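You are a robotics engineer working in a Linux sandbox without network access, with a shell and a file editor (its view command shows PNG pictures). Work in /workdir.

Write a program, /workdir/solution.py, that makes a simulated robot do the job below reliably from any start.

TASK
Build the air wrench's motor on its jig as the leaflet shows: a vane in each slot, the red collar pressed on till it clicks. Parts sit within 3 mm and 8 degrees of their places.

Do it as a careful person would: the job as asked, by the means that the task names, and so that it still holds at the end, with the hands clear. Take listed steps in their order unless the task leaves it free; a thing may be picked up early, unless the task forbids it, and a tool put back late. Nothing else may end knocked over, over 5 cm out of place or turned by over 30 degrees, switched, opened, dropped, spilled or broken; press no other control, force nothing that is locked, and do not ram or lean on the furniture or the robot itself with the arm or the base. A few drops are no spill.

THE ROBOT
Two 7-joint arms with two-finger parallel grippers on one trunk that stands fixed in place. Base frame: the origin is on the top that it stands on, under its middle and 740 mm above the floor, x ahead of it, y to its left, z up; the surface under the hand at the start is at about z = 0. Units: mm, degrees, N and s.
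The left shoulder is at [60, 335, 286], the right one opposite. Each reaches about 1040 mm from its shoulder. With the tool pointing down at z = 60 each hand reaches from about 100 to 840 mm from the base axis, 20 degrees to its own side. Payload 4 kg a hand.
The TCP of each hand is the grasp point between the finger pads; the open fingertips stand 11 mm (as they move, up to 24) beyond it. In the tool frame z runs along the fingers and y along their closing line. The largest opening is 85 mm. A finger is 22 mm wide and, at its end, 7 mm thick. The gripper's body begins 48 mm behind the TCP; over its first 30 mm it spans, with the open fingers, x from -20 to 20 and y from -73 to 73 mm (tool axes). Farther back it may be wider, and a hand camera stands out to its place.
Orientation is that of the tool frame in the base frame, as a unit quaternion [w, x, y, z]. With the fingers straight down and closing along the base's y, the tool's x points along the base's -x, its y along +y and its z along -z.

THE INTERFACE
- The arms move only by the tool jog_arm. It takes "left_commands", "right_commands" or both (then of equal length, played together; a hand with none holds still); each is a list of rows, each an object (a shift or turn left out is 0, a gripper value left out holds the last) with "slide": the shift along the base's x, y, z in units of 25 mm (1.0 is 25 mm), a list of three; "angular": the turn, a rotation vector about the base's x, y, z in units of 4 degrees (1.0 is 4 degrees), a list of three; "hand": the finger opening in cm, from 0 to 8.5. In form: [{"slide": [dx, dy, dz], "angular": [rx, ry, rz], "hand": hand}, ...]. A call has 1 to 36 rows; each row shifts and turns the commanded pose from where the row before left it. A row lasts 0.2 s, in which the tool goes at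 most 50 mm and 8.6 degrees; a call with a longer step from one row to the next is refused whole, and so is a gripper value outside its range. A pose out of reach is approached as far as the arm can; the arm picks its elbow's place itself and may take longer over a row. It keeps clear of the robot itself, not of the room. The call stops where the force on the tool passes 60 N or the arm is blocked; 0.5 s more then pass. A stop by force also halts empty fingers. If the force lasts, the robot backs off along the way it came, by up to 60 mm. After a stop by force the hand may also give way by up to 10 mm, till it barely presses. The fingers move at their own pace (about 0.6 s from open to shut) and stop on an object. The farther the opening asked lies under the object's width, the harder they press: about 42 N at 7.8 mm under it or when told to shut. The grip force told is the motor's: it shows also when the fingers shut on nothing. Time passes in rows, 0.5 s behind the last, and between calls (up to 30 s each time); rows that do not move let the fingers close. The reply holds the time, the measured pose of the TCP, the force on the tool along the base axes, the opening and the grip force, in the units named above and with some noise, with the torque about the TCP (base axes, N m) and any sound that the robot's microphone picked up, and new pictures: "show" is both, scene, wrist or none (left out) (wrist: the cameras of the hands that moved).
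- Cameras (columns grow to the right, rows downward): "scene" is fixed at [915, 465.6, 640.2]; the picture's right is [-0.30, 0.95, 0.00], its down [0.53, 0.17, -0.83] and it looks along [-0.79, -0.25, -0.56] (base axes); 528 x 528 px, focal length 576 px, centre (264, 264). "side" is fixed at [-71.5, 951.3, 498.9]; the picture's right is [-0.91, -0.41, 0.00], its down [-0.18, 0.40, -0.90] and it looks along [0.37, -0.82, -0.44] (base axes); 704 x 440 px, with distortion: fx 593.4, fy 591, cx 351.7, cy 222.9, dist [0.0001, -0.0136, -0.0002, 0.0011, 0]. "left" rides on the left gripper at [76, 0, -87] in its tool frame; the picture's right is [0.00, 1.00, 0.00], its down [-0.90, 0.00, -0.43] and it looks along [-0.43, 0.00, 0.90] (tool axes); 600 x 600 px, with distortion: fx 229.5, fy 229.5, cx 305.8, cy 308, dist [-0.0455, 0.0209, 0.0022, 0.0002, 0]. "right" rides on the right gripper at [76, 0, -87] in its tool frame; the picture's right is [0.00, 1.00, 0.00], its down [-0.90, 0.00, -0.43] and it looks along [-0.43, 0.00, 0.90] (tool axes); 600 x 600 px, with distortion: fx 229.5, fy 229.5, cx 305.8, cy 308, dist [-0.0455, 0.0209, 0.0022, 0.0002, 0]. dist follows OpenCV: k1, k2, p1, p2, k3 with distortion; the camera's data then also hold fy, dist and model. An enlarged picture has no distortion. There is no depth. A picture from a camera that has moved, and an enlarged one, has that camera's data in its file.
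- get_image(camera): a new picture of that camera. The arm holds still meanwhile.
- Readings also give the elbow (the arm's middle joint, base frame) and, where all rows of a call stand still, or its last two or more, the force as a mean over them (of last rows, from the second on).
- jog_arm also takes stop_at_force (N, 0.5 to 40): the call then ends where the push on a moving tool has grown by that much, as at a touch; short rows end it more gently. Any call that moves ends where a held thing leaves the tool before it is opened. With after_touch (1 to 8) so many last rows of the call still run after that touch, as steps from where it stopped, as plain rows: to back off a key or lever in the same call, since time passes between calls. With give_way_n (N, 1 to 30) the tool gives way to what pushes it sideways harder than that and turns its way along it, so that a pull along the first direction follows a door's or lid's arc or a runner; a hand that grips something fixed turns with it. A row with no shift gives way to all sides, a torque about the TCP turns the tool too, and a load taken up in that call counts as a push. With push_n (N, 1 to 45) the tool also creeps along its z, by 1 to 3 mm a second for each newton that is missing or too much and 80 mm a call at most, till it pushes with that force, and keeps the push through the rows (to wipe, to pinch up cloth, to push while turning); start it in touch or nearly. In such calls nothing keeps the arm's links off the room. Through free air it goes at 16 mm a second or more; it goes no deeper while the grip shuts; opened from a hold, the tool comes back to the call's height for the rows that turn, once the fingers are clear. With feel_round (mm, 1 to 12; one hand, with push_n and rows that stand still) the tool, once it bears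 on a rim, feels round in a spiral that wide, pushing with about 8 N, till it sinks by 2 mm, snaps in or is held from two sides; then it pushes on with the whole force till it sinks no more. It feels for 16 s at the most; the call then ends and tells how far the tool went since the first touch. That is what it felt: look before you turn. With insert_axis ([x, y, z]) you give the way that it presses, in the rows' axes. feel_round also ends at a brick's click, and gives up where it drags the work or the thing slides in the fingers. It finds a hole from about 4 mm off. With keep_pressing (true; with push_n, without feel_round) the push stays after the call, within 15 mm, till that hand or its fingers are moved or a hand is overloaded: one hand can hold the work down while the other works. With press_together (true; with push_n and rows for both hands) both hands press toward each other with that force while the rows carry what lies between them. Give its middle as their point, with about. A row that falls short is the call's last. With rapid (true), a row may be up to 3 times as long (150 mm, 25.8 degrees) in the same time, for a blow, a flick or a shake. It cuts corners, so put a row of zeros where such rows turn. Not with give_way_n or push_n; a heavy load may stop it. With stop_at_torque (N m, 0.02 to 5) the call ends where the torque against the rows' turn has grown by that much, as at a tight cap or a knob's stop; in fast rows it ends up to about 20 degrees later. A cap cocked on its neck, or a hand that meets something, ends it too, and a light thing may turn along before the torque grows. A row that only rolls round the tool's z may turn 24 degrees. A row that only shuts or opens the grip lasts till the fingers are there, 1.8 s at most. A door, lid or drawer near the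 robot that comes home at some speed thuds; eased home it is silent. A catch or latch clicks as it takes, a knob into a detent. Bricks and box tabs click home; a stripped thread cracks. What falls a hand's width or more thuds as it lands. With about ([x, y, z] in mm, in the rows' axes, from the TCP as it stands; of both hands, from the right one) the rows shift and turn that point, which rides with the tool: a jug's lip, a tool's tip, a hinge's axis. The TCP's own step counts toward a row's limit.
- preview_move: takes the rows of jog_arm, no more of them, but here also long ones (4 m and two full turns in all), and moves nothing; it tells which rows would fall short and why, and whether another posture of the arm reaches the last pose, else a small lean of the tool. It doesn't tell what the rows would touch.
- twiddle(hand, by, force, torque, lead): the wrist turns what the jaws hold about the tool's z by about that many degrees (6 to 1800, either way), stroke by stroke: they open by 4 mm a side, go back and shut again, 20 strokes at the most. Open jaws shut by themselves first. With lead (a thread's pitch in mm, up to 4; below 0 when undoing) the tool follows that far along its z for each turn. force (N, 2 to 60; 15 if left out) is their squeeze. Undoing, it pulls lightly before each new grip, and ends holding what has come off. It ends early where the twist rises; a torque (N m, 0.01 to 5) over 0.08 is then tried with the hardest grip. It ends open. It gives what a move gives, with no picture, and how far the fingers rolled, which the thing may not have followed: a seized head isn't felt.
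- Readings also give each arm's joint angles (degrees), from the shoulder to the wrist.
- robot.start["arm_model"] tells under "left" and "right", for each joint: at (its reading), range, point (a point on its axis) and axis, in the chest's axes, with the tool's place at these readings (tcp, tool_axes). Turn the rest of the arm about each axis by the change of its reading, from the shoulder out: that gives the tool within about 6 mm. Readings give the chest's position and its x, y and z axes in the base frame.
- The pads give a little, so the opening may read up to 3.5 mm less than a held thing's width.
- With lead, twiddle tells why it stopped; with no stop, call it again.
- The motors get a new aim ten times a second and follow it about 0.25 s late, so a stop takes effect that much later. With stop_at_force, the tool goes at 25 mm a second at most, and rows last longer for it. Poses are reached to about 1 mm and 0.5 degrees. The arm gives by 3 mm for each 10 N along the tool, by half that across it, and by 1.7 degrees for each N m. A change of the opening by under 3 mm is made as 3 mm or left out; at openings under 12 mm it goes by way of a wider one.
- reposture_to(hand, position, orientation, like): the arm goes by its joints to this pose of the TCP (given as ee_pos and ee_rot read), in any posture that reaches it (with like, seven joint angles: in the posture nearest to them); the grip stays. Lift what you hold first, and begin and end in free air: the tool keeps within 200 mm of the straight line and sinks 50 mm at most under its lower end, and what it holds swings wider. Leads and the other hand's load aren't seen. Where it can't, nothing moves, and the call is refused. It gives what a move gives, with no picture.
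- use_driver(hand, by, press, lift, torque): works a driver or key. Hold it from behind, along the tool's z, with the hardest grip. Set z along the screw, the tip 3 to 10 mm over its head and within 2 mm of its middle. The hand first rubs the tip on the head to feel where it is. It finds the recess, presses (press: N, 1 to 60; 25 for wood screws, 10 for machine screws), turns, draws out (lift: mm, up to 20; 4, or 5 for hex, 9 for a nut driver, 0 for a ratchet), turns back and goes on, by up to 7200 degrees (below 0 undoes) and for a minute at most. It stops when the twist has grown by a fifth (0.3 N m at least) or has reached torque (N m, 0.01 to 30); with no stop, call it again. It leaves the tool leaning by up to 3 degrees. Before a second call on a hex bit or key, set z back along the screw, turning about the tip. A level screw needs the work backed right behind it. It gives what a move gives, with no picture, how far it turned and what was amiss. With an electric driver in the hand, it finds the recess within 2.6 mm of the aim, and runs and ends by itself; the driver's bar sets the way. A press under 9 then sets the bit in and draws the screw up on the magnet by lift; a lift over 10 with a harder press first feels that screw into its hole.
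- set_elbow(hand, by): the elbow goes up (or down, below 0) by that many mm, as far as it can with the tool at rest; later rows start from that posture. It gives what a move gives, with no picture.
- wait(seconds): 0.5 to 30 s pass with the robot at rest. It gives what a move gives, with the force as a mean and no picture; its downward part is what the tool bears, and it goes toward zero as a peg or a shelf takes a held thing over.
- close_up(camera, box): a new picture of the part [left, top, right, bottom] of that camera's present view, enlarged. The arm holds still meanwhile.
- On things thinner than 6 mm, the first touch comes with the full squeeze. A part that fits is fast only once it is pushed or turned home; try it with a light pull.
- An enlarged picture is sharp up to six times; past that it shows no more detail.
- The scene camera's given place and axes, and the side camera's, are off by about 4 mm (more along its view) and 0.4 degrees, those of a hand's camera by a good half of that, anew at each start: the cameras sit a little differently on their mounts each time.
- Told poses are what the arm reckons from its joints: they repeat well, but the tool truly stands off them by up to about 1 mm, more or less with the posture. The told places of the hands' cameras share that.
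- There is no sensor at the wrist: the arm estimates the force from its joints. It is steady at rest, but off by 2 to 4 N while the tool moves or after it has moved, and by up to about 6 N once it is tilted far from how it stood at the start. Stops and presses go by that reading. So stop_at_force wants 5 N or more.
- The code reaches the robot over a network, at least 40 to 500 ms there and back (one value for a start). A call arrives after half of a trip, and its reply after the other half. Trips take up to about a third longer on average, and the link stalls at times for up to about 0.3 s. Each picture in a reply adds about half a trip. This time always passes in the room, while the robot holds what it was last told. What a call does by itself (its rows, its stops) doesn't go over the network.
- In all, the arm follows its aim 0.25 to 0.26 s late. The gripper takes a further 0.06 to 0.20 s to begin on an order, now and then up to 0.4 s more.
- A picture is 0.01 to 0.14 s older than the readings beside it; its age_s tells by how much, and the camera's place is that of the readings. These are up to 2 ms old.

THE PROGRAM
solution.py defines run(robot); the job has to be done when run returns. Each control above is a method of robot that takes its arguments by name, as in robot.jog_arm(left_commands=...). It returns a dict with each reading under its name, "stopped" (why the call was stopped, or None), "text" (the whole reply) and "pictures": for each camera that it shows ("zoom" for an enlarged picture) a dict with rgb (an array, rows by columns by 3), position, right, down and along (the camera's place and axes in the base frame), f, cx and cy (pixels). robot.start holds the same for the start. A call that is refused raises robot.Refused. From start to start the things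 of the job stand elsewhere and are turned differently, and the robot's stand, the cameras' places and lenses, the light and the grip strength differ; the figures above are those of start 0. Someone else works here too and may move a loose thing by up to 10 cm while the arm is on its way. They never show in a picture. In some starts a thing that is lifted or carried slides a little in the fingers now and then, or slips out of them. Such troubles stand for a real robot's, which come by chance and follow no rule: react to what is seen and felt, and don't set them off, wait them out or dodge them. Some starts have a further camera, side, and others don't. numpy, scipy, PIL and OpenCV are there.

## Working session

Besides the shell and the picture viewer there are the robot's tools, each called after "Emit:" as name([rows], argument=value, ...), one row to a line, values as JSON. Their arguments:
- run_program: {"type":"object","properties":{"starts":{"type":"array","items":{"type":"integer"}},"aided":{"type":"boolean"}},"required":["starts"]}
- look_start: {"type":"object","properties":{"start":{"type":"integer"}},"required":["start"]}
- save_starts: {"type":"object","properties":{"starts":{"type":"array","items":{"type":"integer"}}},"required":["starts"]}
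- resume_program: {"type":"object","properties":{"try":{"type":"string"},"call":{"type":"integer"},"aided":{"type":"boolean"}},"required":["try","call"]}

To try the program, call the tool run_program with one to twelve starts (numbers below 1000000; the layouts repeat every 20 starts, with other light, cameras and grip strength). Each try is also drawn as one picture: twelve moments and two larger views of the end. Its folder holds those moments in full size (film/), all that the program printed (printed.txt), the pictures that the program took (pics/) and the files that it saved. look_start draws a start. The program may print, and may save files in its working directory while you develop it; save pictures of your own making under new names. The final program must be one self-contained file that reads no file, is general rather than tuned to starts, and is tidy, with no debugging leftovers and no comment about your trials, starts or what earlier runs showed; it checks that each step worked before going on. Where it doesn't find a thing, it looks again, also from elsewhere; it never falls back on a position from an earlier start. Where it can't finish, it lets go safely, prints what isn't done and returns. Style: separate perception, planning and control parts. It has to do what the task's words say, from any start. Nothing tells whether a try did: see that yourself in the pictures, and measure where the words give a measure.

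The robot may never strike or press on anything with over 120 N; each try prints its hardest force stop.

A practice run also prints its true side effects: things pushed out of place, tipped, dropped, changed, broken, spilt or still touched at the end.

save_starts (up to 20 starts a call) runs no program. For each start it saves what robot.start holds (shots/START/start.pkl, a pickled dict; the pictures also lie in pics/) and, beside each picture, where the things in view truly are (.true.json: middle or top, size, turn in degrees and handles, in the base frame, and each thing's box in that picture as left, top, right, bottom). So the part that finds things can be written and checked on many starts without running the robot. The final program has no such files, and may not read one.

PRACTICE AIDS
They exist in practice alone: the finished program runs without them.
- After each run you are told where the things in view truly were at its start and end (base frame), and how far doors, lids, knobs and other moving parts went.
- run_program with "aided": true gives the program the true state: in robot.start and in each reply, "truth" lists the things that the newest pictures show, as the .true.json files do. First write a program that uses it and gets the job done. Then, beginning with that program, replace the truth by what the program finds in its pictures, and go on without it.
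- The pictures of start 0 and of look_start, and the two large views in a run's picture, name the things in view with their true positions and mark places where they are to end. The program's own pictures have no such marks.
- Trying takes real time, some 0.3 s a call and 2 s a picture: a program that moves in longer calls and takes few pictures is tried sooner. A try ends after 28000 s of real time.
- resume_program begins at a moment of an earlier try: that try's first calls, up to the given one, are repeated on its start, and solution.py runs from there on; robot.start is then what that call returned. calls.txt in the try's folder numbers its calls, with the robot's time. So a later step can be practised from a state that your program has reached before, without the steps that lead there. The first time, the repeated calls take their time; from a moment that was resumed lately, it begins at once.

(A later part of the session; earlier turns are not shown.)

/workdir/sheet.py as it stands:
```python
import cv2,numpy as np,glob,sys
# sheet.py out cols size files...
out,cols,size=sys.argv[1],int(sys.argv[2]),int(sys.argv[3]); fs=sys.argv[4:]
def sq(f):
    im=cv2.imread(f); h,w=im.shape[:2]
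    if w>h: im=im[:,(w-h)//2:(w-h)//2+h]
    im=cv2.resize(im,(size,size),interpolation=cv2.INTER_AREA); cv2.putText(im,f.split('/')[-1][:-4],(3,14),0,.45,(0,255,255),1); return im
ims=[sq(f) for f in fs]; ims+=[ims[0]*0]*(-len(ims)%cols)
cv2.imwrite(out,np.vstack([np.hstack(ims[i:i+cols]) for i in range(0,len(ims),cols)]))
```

View /workdir/runs/073_start176/film.png

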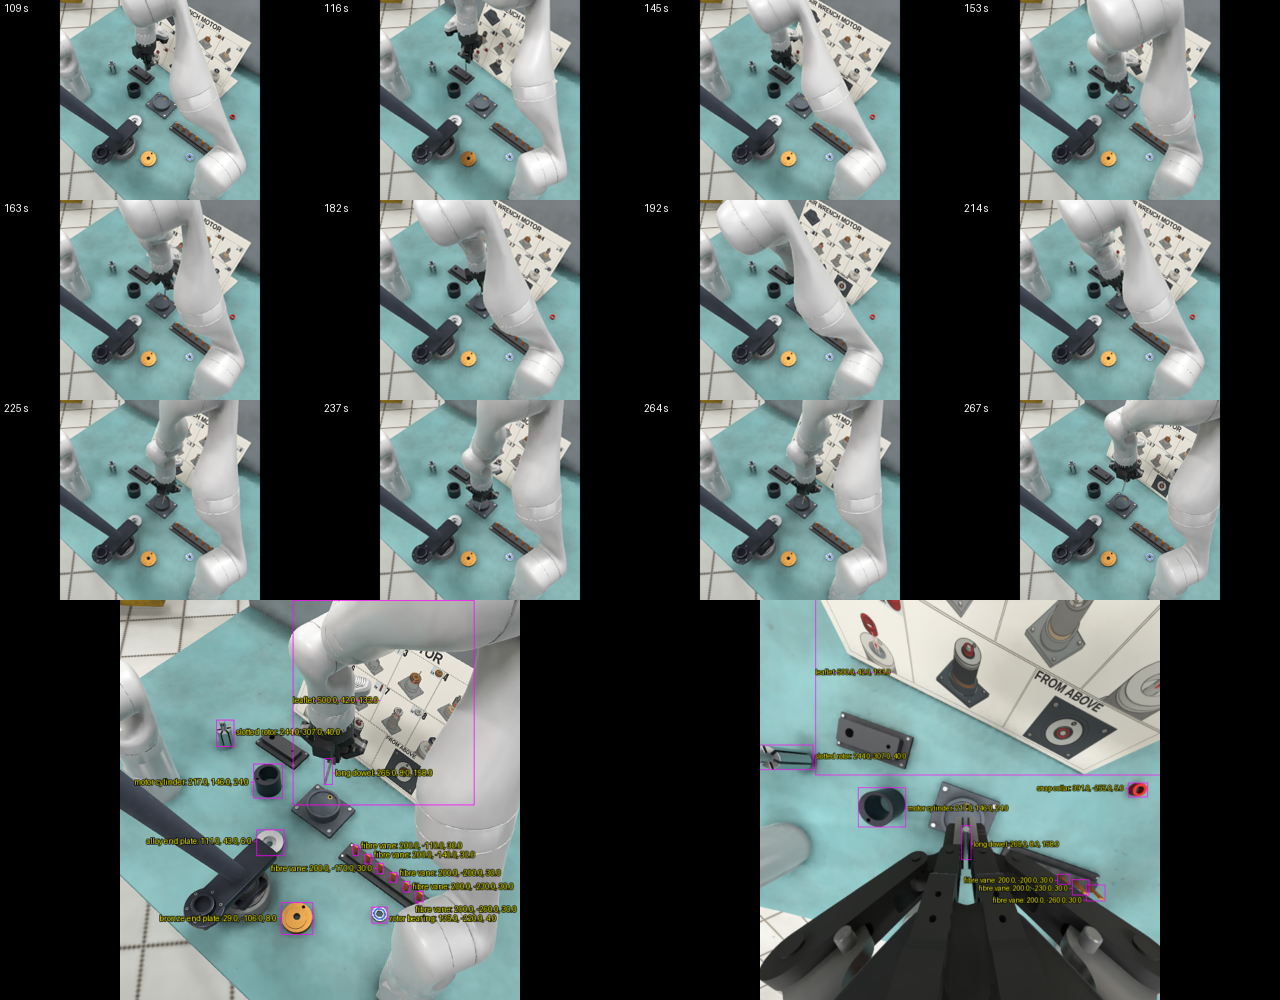

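```bash
cd /workdir && python3 sheet.py v/a.png 3 420 runs/073_start176/pics/{114,117,120,122,129,135}_zoom.png && sed -n 1,359p src/22_edges.py
```

```text
# ======================================================================================
# Perception: exact poses, from edges in enlarged pictures
# ======================================================================================

class Outline:
    """Points on the edges of a thing, with the edges' directions, in the thing's frame."""

    def __init__(self, points, tangents):
        self.points, self.tangents = np.asarray(points, float), np.asarray(tangents, float)

    def __add__(self, other):
        return Outline(np.vstack([self.points, other.points]), np.vstack([self.tangents, other.tangents]))

    def at(self, pose):
        return Outline(moved(pose, self.points), self.tangents @ pose[:3, :3].T)

    def around(self, angles):
        return joined([self.at(turn(z=angle)) for angle in angles])

    def hidden(self, eye, pose, screens):
        """For each point, whether one of the shapes hides it from a camera at eye."""
        points = moved(pose, self.points)
        rays = eye - points
        ranges = np.linalg.norm(rays, axis=1, keepdims=True)
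        steps = np.minimum(np.r_[1:12:1.5, 12:100:3], ranges - 45)    # short of the camera's own housing
        probes = points[:, None] + (steps / ranges)[..., None] * rays[:, None]
        return (joined(screens).distances(probes.reshape(-1, 3)) < -0.3).reshape(len(points), -1).any(axis=1)

    def seen(self, view, pose, screens):
        """The part of the outline that none of the shapes hides from the camera."""
        hidden = self.hidden(origin(view.pose), pose, screens)
        return self if hidden.mean() > 0.8 else Outline(self.points[~hidden], self.tangents[~hidden])

    def in_picture(self, view, pose):
        """Pixel positions and unit normals."""
        pixels = view.project(moved(pose, self.points))
        along = view.project(moved(pose, self.points + 0.05 * self.tangents)) - pixels
        along /= np.linalg.norm(along, axis=1, keepdims=True) + 1e-12
        return pixels, np.stack([along[:, 1], -along[:, 0]], axis=1)

    def scale(self, view, pose):
        return view.pixels_per_mm(moved(pose, self.points.mean(axis=0)))


def circle(radius, z, x=0.0, y=0.0, count=60, span=(0, 360)):
    angles = np.radians(span[0] + (np.arange(count) + 0.5) * (span[1] - span[0]) / count)
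    cos, sin, zero = np.cos(angles), np.sin(angles), np.zeros(count)
    return Outline(np.stack([x + radius * cos, y + radius * sin, zero + z], axis=1), np.stack([-sin, cos, zero], axis=1))


def line(start, end, count=8):
    start, end = np.array(start, float), np.array(end, float)
    steps = (np.arange(count)[:, None] + 0.5) / count
    return Outline(start + steps * (end - start), np.tile((end - start) / length(end - start), (count, 1)))


def rectangle(half_x, half_y, z, inset=0.5, counts=(10, 4)):
    return (line((inset - half_x, -half_y, z), (half_x - inset, -half_y, z), counts[0])
            + line((half_x, inset - half_y, z), (half_x, half_y - inset, z), counts[1])).around((0, 180))


def bolts(x, y, z, radius):
    return (circle(radius, z, x, y, 12) + circle(radius, z, -x, y, 12)).around((0, 180))


def rotor_sectors():
    return (line((8, 2.2, ROTOR_SHOULDER), (15, 2.2, ROTOR_SHOULDER), 7)
            + line((8, -2.2, ROTOR_SHOULDER), (15, -2.2, ROTOR_SHOULDER), 7)).around(range(0, 360, 60))


# For each thing: the edges that tell where it is, and those that tell how it is turned.
RINGS = {
    "jig": circle(30.8, JIG_RIM) + circle(35.9, JIG_RIM),
    "rack": rectangle(21.6, 99.9, 4.9, 3, (8, 24)) + bolts(16.3, 94.5, 6.5, 2.45),
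    "stand": rectangle(27.5, 61.3, 6.7, 3, (10, 20)) + bolts(22.1, 56.1, 8.3, 2.45),
    "shaft": circle(4.8, ROTOR.height, count=40),
    "disc": circle(28.5, 0, count=90),
    DOWEL: circle(1.55, 92, count=24),
    BRONZE: circle(28.45, 12, count=90) + circle(6.7, 15, count=30),
    ROTOR: circle(4.8, 80, count=30) + circle(15.95, ROTOR_SHOULDER, count=8, span=(11, 49)).around(range(0, 360, 60)),
    CYLINDER: circle(28.6, 47, count=90),
    VANE: rectangle(4.5, 1.5, 43),
    ALLOY: circle(28.45, 12, count=90),
    BEARING: circle(6.7, 8, count=40) + circle(8.85, 8) + circle(11.0, 8) + circle(13.4, 8),
    COLLAR: circle(10.25, 9) + circle(6.9, 9),
}
RINGS["plate"] = RINGS[BRONZE]
KEYS = {
    "jig": circle(3.1, JIG_FLOOR, PIN_OFFSET, count=20) + circle(4.75, JIG_FLOOR, PIN_OFFSET, count=24) + bolts(35, 45, 13.1, 4),
    "stand": circle(6.85, STAND_TOP - 0.2, y=30.1, count=24),
    BRONZE: circle(3.3, 12, PIN_OFFSET, count=24) + circle(19.8, 15, BORE_OFFSET, count=44),
    ROTOR: rotor_sectors(),
    CYLINDER: circle(2.9, 47, PIN_OFFSET - 0.2, count=24) + circle(20.15, 47, BORE_OFFSET, count=44),
    ALLOY: circle(3.3, 12, PIN_OFFSET, count=24) + circle(14.55, 12, count=44),
}


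def outline_of(thing):
    return RINGS[thing] + KEYS[thing] if thing in KEYS else RINGS[thing]


def silhouette(view, kind, pose):
    """The lower edges and the flanks of a round part, as this camera sees them."""
    eye, edges = moved(inverse(pose), origin(view.pose)), []
    for radius, bottom, top in kind.bulk if kind is ROTOR else kind.bulk[:1]:
        facing, half = bearing_of(eye), np.degrees(np.arccos(min(1.0, radius / length(eye[:2]))))
        edges.append(circle(radius, bottom + kind.chamfer, count=30 if radius > 8 else 14,
                            span=(facing - 0.9 * half, facing + 0.9 * half)))
        for side in (facing - half, facing + half) if top - bottom > 20 else ():
            edges.append(line(radius * direction(side) + [0, 0, bottom + 2], radius * direction(side) + [0, 0, top - 2], 14))
    return joined(edges)


def edge_offsets(view, pixels, normals, window):
    """How far along each normal the clearest edge lies (pixels), and how clear it is (0 to 1)."""
    steps = np.arange(-np.ceil(window) - 1, np.ceil(window) + 1.1, 0.5)
    sideways = np.stack([-normals[:, 1], normals[:, 0]], axis=1)
    spots = pixels[:, None] + steps[:, None] * normals[:, None]
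    profiles = [sum(View.sample(take.tones, spots + k * sideways[:, None]) for k in (-2, -1, 0, 1, 2)) / 5 for take in view.takes]
    slope = np.linalg.norm(np.gradient(profiles, 0.5, axis=2), axis=-1).min(axis=0)
    peaks = (slope[:, 1:-1] >= slope[:, :-2]) & (slope[:, 1:-1] > slope[:, 2:])
    best = 1 + np.argmax(peaks * slope[:, 1:-1] * np.exp(-0.7 * (steps[1:-1] / window) ** 2), axis=1)
    rows = np.arange(len(best))
    before, peak, after = slope[rows, best - 1], slope[rows, best], slope[rows, best + 1]
    offsets = steps[best] + np.clip(0.25 * (before - after) / (before - 2 * peak + after - 1e-9), -0.5, 0.5)
    return offsets, np.clip((peak - View.sample(view.grain, pixels)) / 0.02, 0, 1) * view.shows(pixels) * peaks.any(axis=1)


def edge_field(view, sigma):
    """At each pixel, how much edge there is nearby and which way it runs, as three products."""
    gx, gy = (np.array([cv2.Sobel(take.tones, cv2.CV_32F, *order) / 8 for take in view.takes]) for order in ((1, 0), (0, 1)))
    strength = np.sqrt((gx * gx + gy * gy).sum(-1))
    gain = (np.clip((strength.min(axis=0) - view.grain) / 0.04, 0, 1) / (strength[0] + 1e-6) ** 2)[..., None]
    products = gain * np.stack([(gx[0] ** 2).sum(-1), 2 * (gx[0] * gy[0]).sum(-1), (gy[0] ** 2).sum(-1)], axis=-1)
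    return cv2.GaussianBlur(products.astype(np.float32), (0, 0), sigma) * max(1.0, sigma / 1.5)


def search_edges(view, outline, pose, reach, turns=(0,), step=0.5):
    """The pose within reach of the given one, in its own plane, where the outline fits best."""
    xs, ys = (np.arange(-each, each + 1e-6, step) if each else np.zeros(1) for each in np.broadcast_to(reach, 2))
    shifts = np.array([(x, y, 0) for x in xs for y in ys]) @ pose[:3, :3].T
    edges = edge_field(view, max(1.0, 0.6 * step * outline.scale(view, pose)))
    best_score, best = -1.0, pose
    for angle in turns:
        turned = pose @ turn(z=angle)
        nx, ny = outline.in_picture(view, turned)[1].T
        pixels = view.project(moved(turned, outline.points)[None] + shifts[:, None])
        crosswise = np.stack([2 * nx * nx - 1, 2 * nx * ny, 2 * ny * ny - 1], axis=1)
        scores = (np.clip((View.sample(edges, pixels) * crosswise).sum(-1), 0, 1) * view.shows(pixels)).mean(axis=1)
        if scores.max() > best_score:
            best_score, best = scores.max(), shift(*shifts[scores.argmax()]) @ turned
    return best


FLAT = (5, 5, 0, 0, 0, 10)    # how freely a fit may shift (mm) and turn (degrees) a thing
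ROUND = (5, 5, 0, 0, 0, 0)
LOOSE = (5, 5, 3, 0.4, 0.4, 5)    # for a camera that isn't calibrated yet


def fit_edges(view, outline, pose, freedom=FLAT, windows=(1.0, 0.6, 0.4, 0.4)):
    """Fits the outline to the picture. Gives the pose and the share of the outline that is on edges."""
    freedom = np.array(freedom, float)
    free, scale, motion = freedom > 0, outline.scale(view, pose), np.zeros(6)

    def posed(values):
        motion[free] = values
        return pose @ screw(motion)

    values = np.zeros(free.sum())
    for window in windows:
        pixels, normals = outline.in_picture(view, posed(values))
        offsets, weights = edge_offsets(view, pixels, normals, max(2.0, window * scale))
        edges = pixels + offsets[:, None] * normals

        def errors(trial):
            misses = ((view.project(moved(posed(trial), outline.points)) - edges) * normals).sum(1) / scale
            return np.concatenate([weights * misses / 0.12, trial / freedom[free]])

        values = least_squares(errors, values, loss="soft_l1", max_nfev=12).x
    return posed(values), support(view, outline, posed(values))


def support(view, outline, pose, tolerance=0.35):
    """The share of the outline that lies on edges of the picture."""
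    scale = outline.scale(view, pose)
    offsets, weights = edge_offsets(view, *outline.in_picture(view, pose), max(2.0, tolerance * scale))
    return float(np.mean(np.minimum(1, 2 * weights) * (abs(offsets) < max(1.0, tolerance * scale))))


def measure(view, thing, guess, reach, turns, screens=(), freedom=FLAT):
    """Finds the exact pose of a level thing near the guess. Gives the pose and how well it fits (0 to 1).

    The thing may be turned by any of the turns; screens are shapes that may hide some of it.
    """
    def seen(outline, pose):
        own = [part_shape(thing).at(pose)] if thing is ROTOR else []
        return outline.seen(view, pose, [*screens, *own]) if screens or own else outline

    rings, step = seen(RINGS[thing], guess), {VANE: 0.25, DOWEL: 0.5}.get(thing, max(0.5, np.max(reach) / 14))
    if thing in ("rack", "stand", VANE):
        pose = search_edges(view, rings, guess, reach, [each for each in turns if abs(each) < 90], step)
        pose, _ = fit_edges(view, rings, pose, FLAT, (max(step, 0.6), 0.6, 0.4))
    else:
        pose, _ = fit_edges(view, rings, search_edges(view, rings, guess, reach, (0,), step), ROUND)
    if thing not in KEYS:
        return pose, support(view, rings, pose)
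    pose = search_edges(view, KEYS[thing], pose, 0, turns)
    rings, key = seen(RINGS[thing], pose), seen(KEYS[thing], pose)
    pose, _ = fit_edges(view, rings + key, pose, freedom, (1.5, 1.0, 0.6, 0.4, 0.4) if freedom is LOOSE else (1.0, 0.6, 0.4, 0.4))
    return pose, min(support(view, rings, pose), support(view, key, pose))


GOOD_FIT = 0.5
SMALL_TURNS = np.arange(-6, 7, 1.5)


def any_turns(kind):
    return SMALL_TURNS if kind is VANE else np.arange(-kind.period / 2, kind.period / 2 + 1, 1.5)


def measure_jig(view, guess, turns, screens=()):
    """The same for the jig, with a camera that isn't calibrated yet and may be well off along its view."""
    eye = origin(view.pose)
    guesses = [shift(*((eye - origin(guess)) * rise / eye[2])) @ guess for rise in (0, 5, -5, 10, -10)]
    return max((measure(view, "jig", each, 12, turns, screens, LOOSE) for each in guesses), key=lambda each: each[1])


def measure_level(view, kind, guess, reach, screens):
    """The pose of a part that stands near the guess, and how well it fits.

    A wide part that shows its rim but not the features of its top is upside down.
    """
    pose, fit = measure(view, kind, guess, reach, any_turns(kind), screens)
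    if fit > GOOD_FIT or kind.period != 360:
        return pose, fit
    rim, rim_fit = measure(view, "disc", raised(guess, kind.height), reach, (0,), screens)
    return pose if fit > 0.4 else rim @ turn(x=180), 0.8 * rim_fit


def measure_held(view, kind, tool, held, opening, screens=()):
    """A part's pose in the tool frame, which may have slid from held, and how well it fits.

    Between the flat pads a part can only shift along them and swing about the closing line. One
    picture tells little about distance, so a shift across the fingers is the last thing believed.
    """
    if kind is VANE:
        return measure_held_vane(view, tool, held)
    if kind is DOWEL:
        return measure_held_dowel(view, tool, held)
    pads = tool @ shift(x=held[0, 3] * kind.flat, z=tip_reach(opening) - 3) @ turn(x=90)
    screens = [hand_shape(max(0, round(opening - 2.5))).at(tool), *screens]
    best = None
    swings = np.arange(-15, 16, 1.5)
    for reach, turns in (((0, 0), (0,)), ((0, 12), (0,)), ((0, 12), swings), ((5, 12), swings)):
        pose = tool @ held
        for finely in (False, True):
            outline = outline_of(kind) + silhouette(view, kind, pose)
            outline = outline.seen(view, pose, screens + [part_shape(kind).at(pose)]).at(inverse(pads) @ pose)
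            frame = pads if finely or not any(reach) else search_edges(view, outline, pads, reach, turns, 0.7)
            frame, _ = fit_edges(view, outline, frame, (reach[0] / 5, 3, 0.5, 0.3, 3 if kind in KEYS else 0, 4))
            pose, fit = frame @ inverse(pads) @ pose, support(view, outline, frame, 0.25)
        if best is None or fit > best[1] + 0.12:
            best = inverse(tool) @ pose, fit
        if best[1] > 0.85:
            break
    return best


def measure_held_vane(view, tool, held):
    """The same for a vane, which is seen edge on and may lean across the pads as well.

    Its upper end tells how far it has slid, and its lower end which way it points.
    """
    pose, pivot = tool @ held, shift(z=VANE.height - 2)
    near = 4.6 * np.sign(moved(inverse(pose), origin(view.pose))[0])
    colour = np.min([take.colours[VANE.colour] for take in view.takes], axis=0)

    def find_end(edge, inward, shifts):
        """The shift after which the vane's colour shows on the inner side of the edge only."""
        def share(spots):
            return View.sample(colour, view.project(moved(pose, spots[None] + shifts[:, None]))).mean(axis=1)

        score = np.mean([share(edge.points + k * inward) - share(edge.points - k * inward) for k in (0.3, 0.6, 1.0)], axis=0)
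        return shifts[np.argmax(score - 0.01 * np.linalg.norm(shifts, axis=1))]

    top = line((-near, -0.4, 42.8), (-near, 0.4, 42.8), 12)
    foot = line((near, -1.0, 0.2), (near, 1.0, 0.2), 16) + joined([line((near, y, 1), (near, y, 13), 10) for y in (-1.5, 1.5)])
    pose = pose @ shift(*find_end(top, np.array([0, 0, -1.6]), np.outer(np.arange(-8, 10, 0.2), [0, 0, 1])))
    for reach in (9.0, 1.5):
        ticks = np.linspace(-reach, reach, 37)
        inward = np.where(foot.points[:, 2:] < 0.5, [0, 0, 2.5], -0.8 * foot.points * [0, 1, 0])
        x, y, _ = np.degrees(find_end(foot, inward, np.array(list(product(ticks, ticks, [0])))) / pivot[2, 3])
        pose = pose @ pivot @ turn(x=y, y=-x) @ inverse(pivot)
    frame, fit = fit_edges(view, (top + foot).at(inverse(pivot)), pose @ pivot, (0, 0.2, 3, 4, 4, 0), (0.5, 0.4))
    return inverse(tool) @ frame @ inverse(pivot), fit


def measure_held_dowel(view, tool, held):
    """The same for the dowel, whose flanks can't be told from the pads' edges: its two ends have to do."""
    grip = np.clip((tip_reach(DOWEL.width) - 3 - held[2, 3]) / held[2, 2], 40, DOWEL.height - 5)
    pivot = turn(z=bearing_of(held[1, :3]) - 90) @ shift(z=grip) @ turn(x=90)    # its y along the dowel, its z the closing line
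    facing = bearing_of(moved(inverse(tool @ held), origin(view.pose)))
    top = (RINGS[DOWEL] + circle(2.5, DOWEL.height - DOWEL.chamfer, count=12)).at(inverse(pivot))
    foot = circle(2.5, DOWEL.chamfer, count=20, span=(facing - 55, facing + 55)).at(inverse(pivot))
    found = []
    for swing in (1.5, 10):
        frame = search_edges(view, top, tool @ held @ pivot, (0, 12), (0,), 0.3)
        frame = search_edges(view, foot, frame, 0, np.arange(-swing, swing + 0.1, 0.25), 0.4)
        frame = search_edges(view, top, frame, (0, 4), (0,), 0.3)
        found.append(fit_edges(view, top + foot, frame, (0.15, 3, 0.1, 1, 0, 4), (0.6, 0.4, 0.4)))
    frame, fit = found[found[1][1] > found[0][1] + 0.12]
    return inverse(tool) @ frame @ inverse(pivot), fit


def measure_built(view, kind, seat, screens):
    """The pose of a part that should be at its seat, and how well it fits.

    A vane may stand out of its slot and the dowel may lean; a big part may stand proud or tilted.
    """
    if kind is VANE:
        return measure(view, kind, seat @ shift(x=3), (4.25, 1.0), SMALL_TURNS, screens)
    if kind.pressed:
        return measure(view, kind, seat, 6 if kind is DOWEL else 2, (0,), screens)
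    outline = outline_of(kind).seen(view, seat, screens + [part_shape(kind).at(seat)] * (kind is ROTOR))
    found = []
    for lift in (0, 3, 6, 10, 15):
        pose = search_edges(view, outline, seat @ shift(z=lift), 1.5)
        found.append(fit_edges(view, outline, pose, (1, 1, 3, 2, 2, 3)))
    return max(found, key=lambda each: each[1] - 0.005 * each[0][2, 3])


def calibrate(views, jigs):
    """The correction to a hand camera's told pose, and the jig's pose, from several views of the jig.

    jigs holds the jig's pose as each view on its own shows it.
    """
    outline = outline_of("jig")
    edges = []
    for view, pose in zip(views, jigs):
        pixels, normals = outline.in_picture(view, pose)
        offsets, weights = edge_offsets(view, pixels, normals, 2.5)
        edges.append((pixels + offsets[:, None] * normals, normals, weights))
    start = upright([*np.mean([origin(jig) for jig in jigs], axis=0)[:2], 0], heading(jigs[0]))

    def unpack(values):
        return screw(values[:6]), start @ screw([values[6], values[7], 0, 0, 0, values[8]])

    def errors(values):
        correction, jig = unpack(values)
        points, strays = moved(jig, outline.points), values[9:].reshape(-1, 6)
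        terms = [values[:3] / [3, 3, 6], values[3:6] / 0.3, (strays / [0.3, 0.3, 0.3, 0.04, 0.04, 0.04]).ravel()]
        for view, (pixels, normals, weights), stray in zip(views, edges, strays):
            misses = ((view.project(points, view.told @ correction @ screw(stray)) - pixels) * normals).sum(1)
            terms.append(np.sign(misses) * np.sqrt(2 * np.hypot(1, weights * misses / 0.7) - 2) * 0.5)
        return np.concatenate(terms)

    return unpack(least_squares(errors, np.zeros(9 + 6 * len(views)), max_nfev=25).x)
```

View /workdir/v/a.png

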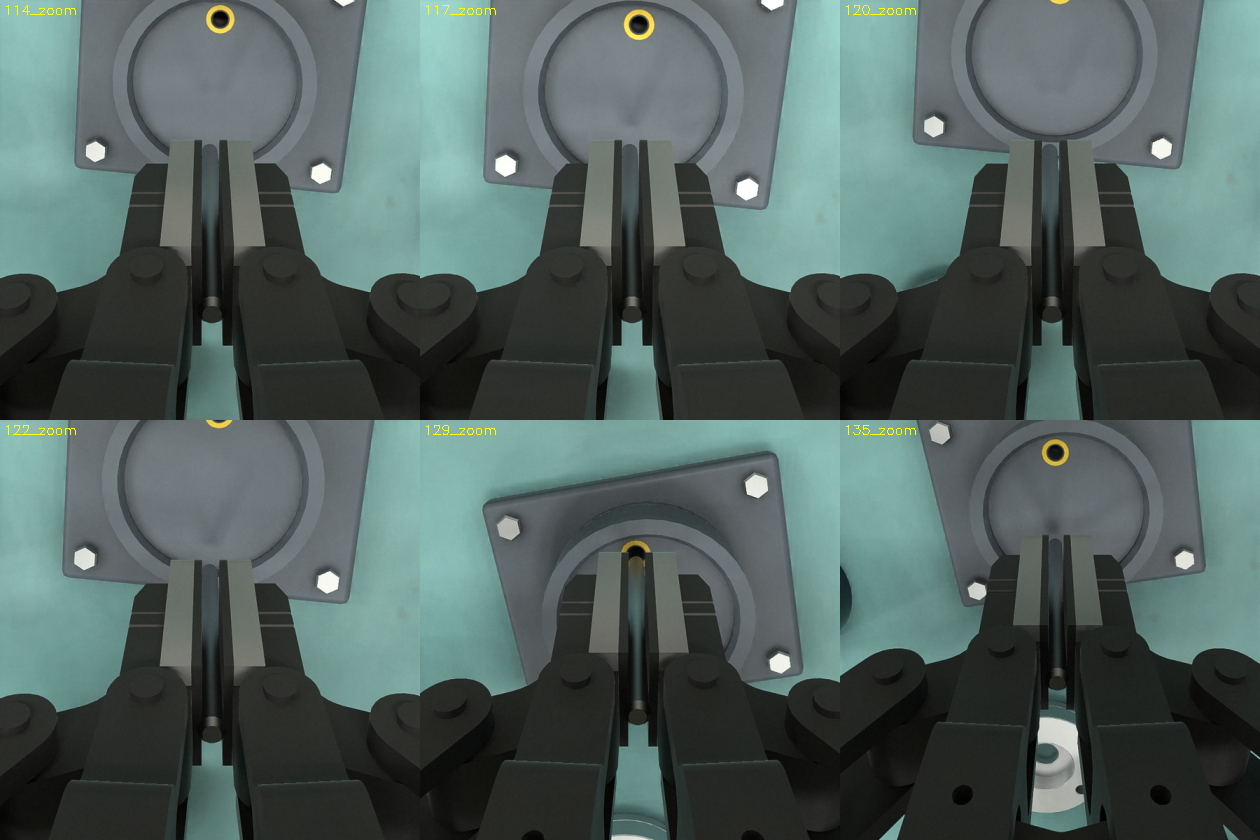

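```bash
cd /workdir && cat src/31_plans.py
```

```text
# ======================================================================================
# Planning: reach, grasps and routes
# ======================================================================================

TRAVEL_HEIGHT = 128.0    # all that stands on the bench is lower, but for the leaflet
HOVER = 14.0             # from a part's top to the fingertips, for the last look at it
APPROACH_GAPS = (14.0, 6.0)    # how much wider than a part the fingers come down around it
RELEASE_GAP = 9.0
LEEWAY = 1.8             # how far from its seat a part may end
VANE_LEAN = 2.5
VANE_CREEP = 0.022    # mm for each degree that the rotor turns


def pointing_down(position, yaw, lean=0.0):
    """A tool pose; the camera is on the side opposite to yaw, and leaning lowers it."""
    return upright(position, yaw) @ turn(y=180 - lean)


def raised(pose, by):
    return shift(z=by) @ pose


def wrist_of(tool):
    return tool[:3, 3] - WRIST_BEHIND * tool[:3, 2]


class Reach:
    """What one arm can reach with its elbow up."""
    UPPER_ARM, FOREARM = 420.8, 314.4
    NEAREST, FARTHEST = 254.0, 722.0    # from the shoulder to the wrist

    def __init__(self, shoulder):
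        self.shoulder = np.asarray(shoulder, float)
        # The arm keeps this far from the trunk's pole and from the other arm's base.
        self.columns = ((np.zeros(2), 105.0), (self.shoulder[:2] * [1, -1], 140.0))

    def azimuth(self, tool):
        return bearing_of(wrist_of(tool) - self.shoulder)

    def roll(self, tool):
        """The tool's turn against the arm; the last joint can't take it through 0."""
        return (heading(tool) - self.azimuth(tool)) % 360

    def tool_at(self, azimuth, out, height, roll):
        """The pose of a tool that points straight down, this far out from the shoulder."""
        return pointing_down([*(self.shoulder + out * direction(azimuth))[:2], height], azimuth + roll)

    def _slopes(self, tool):
        """How steeply the upper arm and the forearm rise, in radians."""
        to_wrist = wrist_of(tool) - self.shoulder
        span, upper, fore = length(to_wrist), self.UPPER_ARM, self.FOREARM
        cosines = np.array([upper ** 2 + span ** 2 - fore ** 2, fore ** 2 + span ** 2 - upper ** 2]) / [upper, fore]
        return np.arcsin(to_wrist[2] / span) + np.arccos(np.clip(cosines / (2 * span), -1, 1)) * [1, -1]

    def elbow_height(self, tool):
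        return self.shoulder[2] + self.UPPER_ARM * np.sin(self._slopes(tool)[0])

    def joints(self, tool):
        """About the joint angles of the plain posture for this pose."""
        upper, fore = np.degrees(self._slopes(tool))
        sense = -np.sign(self.shoulder[1])
        return [sense * self.azimuth(tool), 90 - upper, 0, upper - fore, 0, 90 + fore, sense * (self.roll(tool) - 180)]

    def strain(self, tool):
        """How awkward the pose is: 0 at ease, infinite out of reach."""
        to_wrist = wrist_of(tool) - self.shoulder
        span, roll, azimuth = length(to_wrist), abs(self.roll(tool) - 180), bearing_of(to_wrist)
        lean = 180 - tilt_of(tool)
        if not self.NEAREST < span < self.FARTHEST or roll > 158 or abs(azimuth) > 140 or length(to_wrist[:2]) < 150 or lean > 72:
            return np.inf
        spare = np.inf
        for column, room in self.columns:
            offset = column - self.shoulder[:2]
            share = np.clip(offset @ to_wrist[:2] / (to_wrist[:2] @ to_wrist[:2]), 0, 1)
            spare = min(spare, length(offset - share * to_wrist[:2]) - room)
        slope = self._slopes(tool)[1]
        forearm = np.cos(slope) * direction(azimuth) + [0, 0, np.sin(slope)]
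        flex = np.degrees(np.arccos(np.clip(forearm @ tool[:3, 2], -1, 1)))
        if flex > 110 or spare < 0:
            return np.inf
        excess = [(340 - span) / 55, (span - 620) / 70, (roll - 105) / 35, (roll - 140) / 7, (abs(azimuth) - 85) / 35,
                  (flex - 95) / 12, (25 - spare) / 12, (lean - 35) / 15]
        return float(np.sum(np.maximum(excess, 0) ** 2))


@dataclass
class Grasp:
    pose: np.ndarray    # the part's pose; a reversible part has two
    held: np.ndarray    # its pose in the tool frame
    width: float
    dislike: float = 0.0

    @cached_property
    def tool(self):
        return self.pose @ inverse(self.held)


def upright_grasps(kind, pose):
    for spin in range(0, 360, 180 if kind is VANE else 15):
        # With its hole on the closing line, a part can't swing in the fingers if it misses the dowel.
        swing = 5 * abs(direction(spin)[0]) if kind.period == 360 else 0.0
        for lean in (0, 10, -10, 20, -20, 30, -30):
            # A leaning hand takes a flat part with the low corners of its fingers.
            corner = 6.0 * np.sign(lean) if kind.flat else 0.0
            for offset in {VANE: (8.0, -8.0), BRONZE: (corner,) if lean else (4.0, -4.0)}.get(kind, (corner,)):
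                height = kind.tips + FINGER_HALF_WIDTH * abs(np.sin(np.radians(lean)))
                tool = turn(z=spin) @ pointing_down([offset, 0, height], 0, lean) @ shift(z=-tip_reach(kind.width))
                yield Grasp(pose, inverse(tool), kind.width, swing + 4 * (lean != 0) + abs(lean) / 5 + (lean / 15) ** 2)


def fallen_grasps(kind, pose):
    """The fingers come down on either side of the part's axis. They lean along it, so that they
    can stand it up by leaning the other way. A slim part they may also turn as they shut."""
    slim, level = kind in (DOWEL, VANE), abs(pose[2, 2]) > 0.995
    width = kind.width if kind is VANE and abs(pose[2, 1]) < abs(pose[2, 0]) else 2 * max(kind.bulk)[0]
    ways = (pose, kind.turned_over(pose))[:1 + kind.reversible]
    attitudes = [(0, lean) for lean in (0, 10, -10, 25, -25, 35, -35, 45, -45, 55, -55, -65)]
    attitudes += [(skew, lean) for skew in (22, -22) for lean in (0, 12, -12, -25) if slim]
    for way, share, (skew, lean) in product(ways, (0.8, 0.65, 0.5, 0.92) if slim else (0.5,), attitudes):
        point = moved(way, [0, 0, share * kind.height])
        way = shift(*point) @ turn(z=skew) @ shift(*-point) @ way
        deepest = min(5.0 if slim or kind.flat else 9.0, point[2] - 0.8)
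        for spin, sink in product(range(0, 360, 30 if level else 180), {deepest, min(deepest, 1.6), min(deepest, 0.7)}):
            # The pads' lowest corner goes below the axis.
            corner = pointing_down(point - [0, 0, sink], bearing_of(way[:3, 2]) + spin, lean)
            tool = corner @ shift(x=-FINGER_HALF_WIDTH * np.sign(lean), z=-tip_reach(width))
            yield Grasp(way, inverse(tool) @ way, width, deepest - sink + abs(skew) / 3 + 40 * (share - 0.72) ** 2 + 3 * (share > 0.9))
    if kind in (VANE, CYLINDER) and abs(tilt_of(pose) - 90) < 20:
        # Where there is no room beside the part, its ends will do to move it.
        x, y, z = kind.middle(pose)
        tips = [x, y, max(z - 9, part_shape(kind).at(pose).bottom + 0.8)]
        for spin, aside in product((90, 270), (0, 9, -9, 12, -12)):
            tool = pointing_down(tips, bearing_of(pose[:3, 2]) + spin) @ shift(x=aside, z=-tip_reach(kind.height))
            yield Grasp(pose, inverse(tool) @ pose, kind.height, 3 + (aside / 7) ** 2)


def hover_over(kind, grasp, opening):
    """The tool pose straight above the grasp from which the part is last looked at."""
    top = part_shape(kind).at(grasp.pose).points[:, 2].max()
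    return raised(grasp.tool, top + HOVER - hand_shape(opening).at(grasp.tool).bottom)


def crowding(tool, openings, things, least=1.2):
    """How tight it is for the hand: 0 in the open, infinite with less than the least gap."""
    hands = [hand_shape(opening).at(tool) for opening in openings]
    if min(hand.bottom for hand in hands) < min(least, 0.5) or WRIST_SHAPE.at(tool).bottom < 6:
        return np.inf
    gaps = np.min([hand.gaps(things) for hand in hands], axis=0)
    return np.inf if gaps.min() < least else float(np.sum(4 * np.exp(-gaps[gaps < 20] / 4)))


def effort(reach, tool):
    """The strain of the pose and of the way up from it."""
    return max(reach.strain(tool), reach.strain(raised(tool, 70)))


def seat_goals(bench, part):
    """The poses in which a part may be let go into the motor, with how little they are liked."""
    kind = part.kind
    # The fingers can't follow a vane into its slot or the bearing into its recess; beside the
    # dowel they have to stay higher still. These parts slide down the rest of the way.
    lifts = {VANE: (6.8, 8, 9.3, 12, 15.5, 20.5, 25, 27.5, 30, 32), BEARING: (7.5, 9, 11)}.get(kind, (0.0, 2.5))
    return [((2 if kind is VANE else 5) * (lift - lifts[0]), raised(bench.seat(part) @ turn(z=spin), lift))
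            for lift in lifts for spin in np.arange(0, 360, kind.period or 15)]


def free_spots(bench, part, reaches, count=3):
    """Places on the bench with room around them, with how little they are liked."""
    things, spots, chosen = bench.things(without=part), [], []
    for x in range(-160, 161, 40):
        for y in range(-280, 281, 40):
            spot = bench.jig @ shift(x, y)
            room = post(35, 0, 60).at(spot).gaps(things, far=60).min()
            ease = min(reach.strain(pointing_down([*origin(spot)[:2], 40], reach.azimuth(spot) + 180)) for reach in reaches.values())
            if room > 20 and ease < 1:
                spots.append(((60 - room) / 8 + np.hypot(x, y) / 200 + apart(spot, part.pose) / 200 + 3 * ease, spot))
    for dislike, spot in sorted(spots, key=lambda each: each[0]):
        if len(chosen) < count and all(apart(spot, other) > 70 for _, other in chosen):
            chosen.append((dislike, spot))
    return chosen


def resting_goals(kind, pose, closing, spots):
    """Poses in which a part may be put down to be taken anew, with how little they are liked.

    The part is turned about the closing line of the fingers: best till it is upright, else till it will tip
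    upright by itself, else onto its side, else not at all. An upright one is turned as it will be built in.
    """
    axis, tilt = pose[:3, 2], tilt_of(pose)
    signed = np.degrees(np.arctan2(np.cross([0, 0, 1], axis) @ closing, axis[2]))
    tipping = [end for end in (20, 45, 68) if end < max(tilt - 15, 50)] if kind.flat else [15] * (kind is CYLINDER)
    ends = [(0.0, 0.0)] * (kind is not DOWEL) + [(8 + end / 6, end * sense) for end in tipping for sense in (1, -1)]
    if tilt > (120 if kind.flat else 3) or kind is DOWEL:
        ends += [(28.0, 90.0), (28.0, -90.0)]
    if tilt > 120 and kind.period == 360:
        ends += [(50.0, 180.0)]
    for dislike, end in ends if abs(axis @ closing) < 0.7 else [(25.0, signed)]:
        turned = turn(*((end - signed) * closing)) @ pose
        turned = upright([0, 0, 0], -heading(turned)) @ shift(*-kind.middle(turned)) @ turned
        turned = raised(turned, -part_shape(kind).at(turned).bottom)
        for spot_dislike, spot in spots:
            for spin in range(-180, 180, 30):
                askew = abs(spin) / 15 if kind.period == 360 and tilt < 3 else 0.0
                yield dislike + spot_dislike + askew, spot @ turn(z=spin) @ turned


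@dataclass
class Transfer:
    """One way to take a part and bring it to a goal."""
    cost: float
    side: str
    grasp: Grasp
    opening: float      # of the fingers as they come down
    goal: np.ndarray    # the part's pose where it is let go

    @property
    def place(self):
        return self.goal @ inverse(self.grasp.held)


class Planner:
    """Finds the best way to take a part and to let it go again."""

    def __init__(self, bench, part, reaches, busy_side, shunned):
        """shunned lists the tool poses that have proved bad, each with its arm's side."""
        self.bench, self.part, self.reaches, self.busy_side, self.shunned = bench, part, reaches, busy_side, shunned
        self.things, self._crowdings = bench.things(without=part), {}

    def _effort(self, side, tool):
        if any(side == other and apart(tool, bad) < 40 and angle_between(tool, bad) < 22 for other, bad in self.shunned):
            return np.inf
        return effort(self.reaches[side], tool)

    def _crowding(self, tool, openings, least):
        key = (np.round(tool, 1) + 0.0).tobytes(), openings, least
        if key not in self._crowdings:
            self._crowdings[key] = crowding(tool, openings, self.things, least)
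        return self._crowdings[key]

    def _blindness(self, tool, goal):
        """How badly the camera sees what the part has to meet: best from high up, and a slot from outside."""
        kind, lowered = self.part.kind, np.degrees(np.arcsin(np.clip(-tool[2, 0], 0, 1)))
        behind = kind is VANE and tool[:2, 0] @ (origin(goal) - origin(self.bench.jig))[:2] < 0
        return np.inf if lowered > 18 and kind is not DOWEL else lowered / 4 + 3 * behind

    def _starts(self):
        """Transfers without a goal: the ways to take the part, best first."""
        part, starts = self.part, []
        for grasp in (fallen_grasps if part.fallen else upright_grasps)(part.kind, part.pose):
            costs = {side: self._effort(side, grasp.tool) + grasp.dislike + 2.0 * (side != self.busy_side) for side in self.reaches}
            for gap in APPROACH_GAPS if min(costs.values()) < np.inf else ():
                tight = self._crowding(grasp.tool, (grasp.width, grasp.width + gap), 0.3 if part.fallen else 1.2)
                if tight < np.inf:
                    starts += [Transfer(cost + tight + APPROACH_GAPS[0] - gap, side, grasp, grasp.width + gap, None)
                               for side, cost in costs.items() if cost < np.inf]
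                    break
        return sorted(starts, key=lambda start: start.cost)

    def _best(self, starts, goals_for, in_hand, sighted=False):
        """The best transfer that begins in one of these ways, or None."""
        best, bound = None, np.inf
        for start in starts:
            reach, grasp = self.reaches[start.side], start.grasp
            for dislike, goal in sorted(goals_for(grasp), key=lambda each: each[0]) if start.cost < bound else ():
                if start.cost + dislike >= bound:
                    break
                place = goal @ inverse(grasp.held)
                cost = (start.cost + dislike + self._effort(start.side, place) + (self._blindness(place, goal) if sighted else 0)
                        + abs(reach.roll(place) - reach.roll(grasp.tool)) / (60 if in_hand else 200))
                if cost < bound:
                    cost += self._crowding(place, (grasp.width, grasp.width + RELEASE_GAP), -0.5 if in_hand else 1.2)
                if cost < bound:
                    best, bound = Transfer(cost, start.side, grasp, start.opening, goal), cost
        return best

    def _to_motor(self, starts, in_hand):
        goals = seat_goals(self.bench, self.part)
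        return self._best(starts, lambda grasp: goals, in_hand, sighted=True)

    def _to_bench(self, starts, in_hand):
        spots = free_spots(self.bench, self.part, self.reaches)
        return self._best(starts, lambda grasp: resting_goals(self.part.kind, grasp.pose, grasp.tool[:3, 1], spots), in_hand)

    def from_bench(self):
        """The best way to take the part; if possible it leads straight into the motor."""
        starts = self._starts()
        direct = not self.part.fallen or self.part.kind is DOWEL    # the dowel can't be stood up on the bench
        return (self._to_motor(starts, False) if direct else None) or self._to_bench(starts, False)

    def from_hand(self, grasp, to_motor):
        """The best way on for a part that is in the fingers of the busy arm."""
        starts = [Transfer(0.0, self.busy_side, grasp, grasp.width, None)]
        return self._to_motor(starts, True) if to_motor else self._to_bench(starts, True)

    def shove(self):
        """The best push of a fallen part into the open with shut fingers: the arm's side and two tool poses, or None."""
        part, found = self.part, []
        shape, middle = part_shape(part.kind).at(part.pose), part.kind.middle(part.pose)
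        tightest = min(shape.gaps(self.things).min(), 0.0) - 1.5
        for spin, far, aside, flank in product(range(0, 360, 45), (30, 70, 110), (0, 10, -10), (90, -90)):
            bearing = bearing_of(part.pose[:3, 2]) + spin
            way = direction(bearing)
            behind = middle + (((shape.points - middle) @ way).min() - 16) * way
            start = pointing_down([*behind[:2], shape.bottom + 1 + tip_reach(0)], bearing + flank) @ shift(x=aside)
            steps = [shift(*(each * way)) for each in np.linspace(0, far, far // 15 + 1)]
            tight = max(self._crowding(step @ start, (0,), 0.3) for step in steps)
            if tight < np.inf and all(shape.at(step).gaps(self.things).min() > tightest for step in steps):
                room = np.minimum(joined(self.things).distances(shape.at(steps[-1]).points), 20).mean()
                found += [(tight / 2 + far / 25 - room + max(self._effort(side, start), effort(reach, steps[-1] @ start)),
                           side, start, steps[-1] @ start) for side, reach in self.reaches.items()]
        best = min(found, key=lambda each: each[0], default=(np.inf,))
        return best[1:] if best[0] < np.inf else None


# What each kind of part has to meet on its way in.
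MARKS = {DOWEL: ("jig",), BRONZE: ("jig", DOWEL), ROTOR: ("plate",), CYLINDER: ("plate", ROTOR, DOWEL), VANE: (ROTOR,),
         ALLOY: ("shaft", DOWEL), BEARING: ("shaft",), COLLAR: ("shaft",)}


def lookouts(bench, reach, kind, goal, held):
    """Tool poses from which the camera sees, past the part in the fingers, what it has to meet; the best first."""
    built = max([JIG_RIM] + [part.kind.top for part in bench.parts if part.built])
    above, body = raised(goal, built + 9 - goal[2, 3]) @ inverse(held), hand_shape(kind.width) + part_shape(kind).at(held)

    def cost(tool):
        hidden = max(outline_of(mark).hidden(moved(tool, CAMERA_PLACE), bench.mark(mark)[1], [body.at(tool)]).mean() for mark in MARKS[kind])
        tight = body.at(tool).gaps(bench.surroundings()).min() < 3
        return reach.strain(tool) + 60 * max(0.0, hidden - 0.6) + 100 * tight

    backs = np.array([1.0, 1.25, 0.7, 0.3]) * (62 if kind.width > 40 else 40)
    tools = [shift(*(back * direction(heading(above) + aside))) @ above for aside in (0, 40, -40) for back in backs]
    return [tools[number] for number in np.argsort([cost(tool) + np.sqrt(2 * number) for number, tool in enumerate(tools)])]


def gates(bench, part, goal, marks):
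    """The narrow places on the way in, each as the pose in which the part's underside passes it.

    marks holds the poses of what the part has to meet, as they were just measured.
    """
    def at(pose, z, yaw=heading(goal)):
        return upright([*origin(pose)[:2], z], yaw)

    def over_dowel(yaw):
        return at(marks[DOWEL], DOWEL.top, yaw) @ shift(x=-PIN_OFFSET)

    kind = part.kind
    shoulder = ROTOR.seat + ROTOR_SHOULDER
    if kind is DOWEL:
        return [at(marks["jig"] @ shift(x=PIN_OFFSET), JIG_FLOOR)]
    if kind is BRONZE:
        return [over_dowel(heading(goal)), at(marks["jig"], JIG_RIM)]
    if kind is ROTOR:
        return [at(marks["plate"], BRONZE.top)]
    if kind is CYLINDER:
        # The bore is off centre: on the dowel's side it only just clears the rotor.
        return [over_dowel(heading(goal)), at(marks[ROTOR], shoulder) @ shift(x=0.7), at(marks["plate"], BRONZE.top)]
    if kind is VANE:
        wanted = heading(bench.jig) + part.angle
        slot = wrapped(heading(marks[ROTOR]) - wanted, ROTOR.period)
        room, lean = (0.0, 0.0) if abs(part.angle) < 60 else (0.3, VANE_LEAN)
        # Once it is in, the vane takes the rotor round to where the leaflet has it. Where the bore leaves room,
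        # it leans out a little: when it lands it then rocks against the slot's bottom, not away from it.
        return [at(marks[ROTOR], z, wanted + off) @ shift(x=VANE_RADIUS + room) @ turn(y=out) @ turn(z=heading(goal) - wanted)
                for off, z, out in ((slot, shoulder, 0.0), (0.0, shoulder - 14, lean))]
    if kind is ALLOY:
        # Once it is on, the plate sets the dowel upright.
        yaw = bearing_of(origin(marks[DOWEL]) - origin(marks["shaft"]))
        between = blend(at(marks["shaft"], DOWEL.top, yaw), over_dowel(yaw), 0.5)
        return [at(blend(at(marks["shaft"], 0, yaw), between, 0.5), ROTOR.top, yaw), between, at(marks["shaft"], ALLOY.seat + 2)]
    return [at(marks["shaft"], ROTOR.top)]


def bedding_turn(vanes):
    """The turn of the rotor that leaves the vanes well enough in; vanes tells for each slot angle how far one stands out.

    The bore pushes them in on the dowel's side, but elsewhere they work outward as the rotor turns.
    """
    def standing_out(angle, out, by):
        course = [out]
        for turned in range(5, abs(by) + 1, 5):
            room = 0.5 - BORE_OFFSET * (1 - direction(angle + np.sign(by) * turned)[0])
            course.append(min(course[-1] + 5 * VANE_CREEP, room))
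        return course[-1] if max(course) < 5.8 or not by else np.inf    # any farther, and it would leave its slot

    def cost(by):
        worst = max(standing_out(angle, out, by) for angle, out in vanes.items())
        return max(worst, 2.4) + 0.1 * bool(by) + 0.002 * abs(by)

    return min(range(-180, 181, ROTOR.period), key=cost)


def is_home(kind, pose):
    """Whether a part in the motor is down on its seat. A small part's distance is seen less well."""
    return pose[2, 3] < kind.seat + LEEWAY * (1 if kind.period == 360 else 2) and tilt_of(pose) < 3


def mouth_of(kind):
    """The height at which a push fit's underside meets its hole or its shaft."""
    return JIG_FLOOR if kind is DOWEL else ROTOR.top


def pressing_pose(bench, part, opening, reach, present):
    """The tool pose whose fingertips rest on the part's top once it is home, turned little from the present one."""
    top, dowel = origin(bench.seat(part) @ shift(z=part.kind.height)), part_shape(DOWEL).at(bench.seat(bench.part(DOWEL)))

    def cost(tool):
        tight = 0.0 if part.kind is DOWEL else crowding(tool, (opening,), [dowel])
        return effort(reach, tool) + tight + abs(reach.roll(tool) - reach.roll(present)) / 100

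    return min((pointing_down(top + [0, 0, tip_reach(opening)], heading(present) + spin) for spin in range(0, 360, 15)), key=cost)


def viewpoints(target, height, reaches, things, yaws=range(0, 360, 30)):
    """Tool poses at this height whose camera looks steeply down at the target, as (cost, side, pose), best first."""
    found = []
    for yaw in yaws:
        for ahead in (30, 30 + 0.3 * height, 30 - 0.3 * height):
            tool = pointing_down([*target[:2], height], yaw) @ shift(x=-ahead)
            if hand_shape(85).at(tool).gaps(things, far=40).min() > 30:
                found += [(reach.strain(tool) + abs(ahead - 30) / 40 + abs(reach.roll(tool) - 180) / 500, side, tool)
                          for side, reach in reaches.items()]
    return sorted((each for each in found if each[0] < np.inf), key=lambda each: each[0])


def vantage(target, azimuth, reach, things, roll):
    """A tool pose whose camera looks down at the target at a slant, from this side. None if there is none.

    Of the possible ones it is the nearest to the given roll.
    """
    eye = (target + 125 * direction(azimuth))[:2]
    tools = [pointing_down([*eye, target[2] + 150], azimuth + yaw) @ shift(x=-CAMERA_BEHIND) for yaw in range(60, 301, 30)]
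    costs = [reach.strain(tool) + abs(reach.roll(tool) - roll) / 60 for tool in tools]
    return next((tools[k] for k in np.argsort(costs) if costs[k] < np.inf and hand_shape(85).at(tools[k]).gaps(things).min() > 12), None)


def blend(start, goal, share, sweep=0.0):
    """The pose a share of the way to the goal; sweep is the turn about the vertical on that way."""
    rest = rotation_vector(turn(z=-sweep) @ goal @ inverse(start))
    pose = turn(z=share * sweep) @ turn(*(share * rest)) @ start
    pose[:3, 3] = origin(start) + share * (origin(goal) - origin(start))
    return pose


def straight(start, goal, step, sweep=0.0):
    """Poses on the straight way to the goal, at most step apart."""
    count = int(np.ceil(max(apart(start, goal) / step, max(abs(sweep), angle_between(start, goal)) / 8.0, 1) - 1e-6))
    return [blend(start, goal, (k + 1) / count, sweep) for k in range(count)]


def route(reach, start, roll, goal, body, things, loaded):
    """A free way for the tool as two lists of poses: up and across, then down. None if there is none.

    roll is the tool's present turn against the arm, and body the shape of the hand with its load.
    """
    step = 20.0 if loaded else 35.0

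    def level(tool, height):
        return raised(tool, max(0.0, height - body.at(tool).bottom))

    def roomier(tool):
        """The pose a little to the side that is farthest from all things."""
        aside = [tool] + [shift(*(60 * direction(angle))) @ tool for angle in range(0, 360, 45)]
        return max(aside, key=lambda each: body.at(each).gaps(things, far=60).min() - min(reach.strain(each), 99))

    def across(first, second, bow, roll=roll):
        """The wrist swings round the shoulder, the more so the greater the bow."""
        swing = reach.azimuth(second) - reach.azimuth(first)
        radii = [length((wrist_of(tool) - reach.shoulder)[:2]) for tool in (first, second)]
        count = int(max(apart(first, second), np.radians(abs(swing)) * max(radii)) / step) + 1
        sweep = swing + reach.roll(second) - roll - wrapped(reach.roll(first) - roll)
        count = max(count, len(straight(first, second, step, sweep)))
        poses = []
        for share in np.arange(1, count + 1) / count:
            tool = blend(first, second, share, sweep)
            to_wrist = wrist_of(tool) - reach.shoulder
            bowed = (1 - bow) * length(to_wrist[:2]) + bow * np.interp(share, (0, 1), radii)
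            needed = np.sqrt(max((reach.NEAREST + 8) ** 2 - to_wrist[2] ** 2, 150.0 ** 2))
            out = max(bowed, min(needed, *radii)) * direction(reach.azimuth(first) + share * swing)
            poses.append(shift(*(out - to_wrist)[:2]) @ tool)
        return poses

    def ways(up, over):
        bows, pole = (1.0, 0.5, 0.0, -0.7), bearing_of(-reach.shoulder)
        sides = [np.sign(reach.azimuth(tool) - pole) for tool in (up, over)]
        if sides[0] != sides[1]:    # past the trunk's pole there is only room for an upright hand near the shoulder
            kept = np.clip(reach.roll(up if sides[0] * pole > 0 else over), 30, 330)
            first, second = (reach.tool_at(pole + 20 * side, 185, max(up[2, 3], over[2, 3]) + 20, kept) for side in sides)
            yield [up] + across(up, first, 1.0) + across(first, second, 1.0, kept) + across(second, over, 1.0, kept)
        yield from ([up] + across(up, over, bow) for bow in bows)
        first, second = roomier(up), roomier(over)
        yield from ([up] + straight(up, first, step) + across(first, second, bow) + straight(second, over, step) for bow in bows)

    def gap(tool):
        return body.at(tool).gaps(things).min()

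    def lowest(tool):
        """How low the tool can go from here and still pass well above what is below."""
        while body.at(tool).bottom > 33 and reach.strain(raised(tool, -8)) < np.inf and gap(raised(tool, -8)) > 13:
            tool = raised(tool, -8)
        return tool[2, 3]

    def low(poses):
        """The same way, taken low so that a load can't fall far."""
        heights = [lowest(tool) for tool in poses]
        heights[0], heights[-1] = max(heights[0], start[2, 3]), max(heights[-1], goal[2, 3])
        return [raised(tool, max(heights[max(k - 1, 0):k + 2]) - tool[2, 3]) for k, tool in enumerate(poses)]

    for height in TRAVEL_HEIGHT + np.array([0, 60, 130, 310]):
        up, over = level(start, height), level(goal, height)
        least = max(0.0, min(12.0, gap(up) - 0.5, gap(over) - 0.5))
        for poses in ways(up, over):
            if all(gap(tool) >= least for tool in poses):
                poses = low(poses) if loaded else poses
                rise = straight(start, poses[0], step) + poses[:1] if apart(start, poses[0]) > 1 else []
                return rise + poses[1:], straight(poses[-1], goal, step) if apart(poses[-1], goal) > 1 else []
    return None
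```

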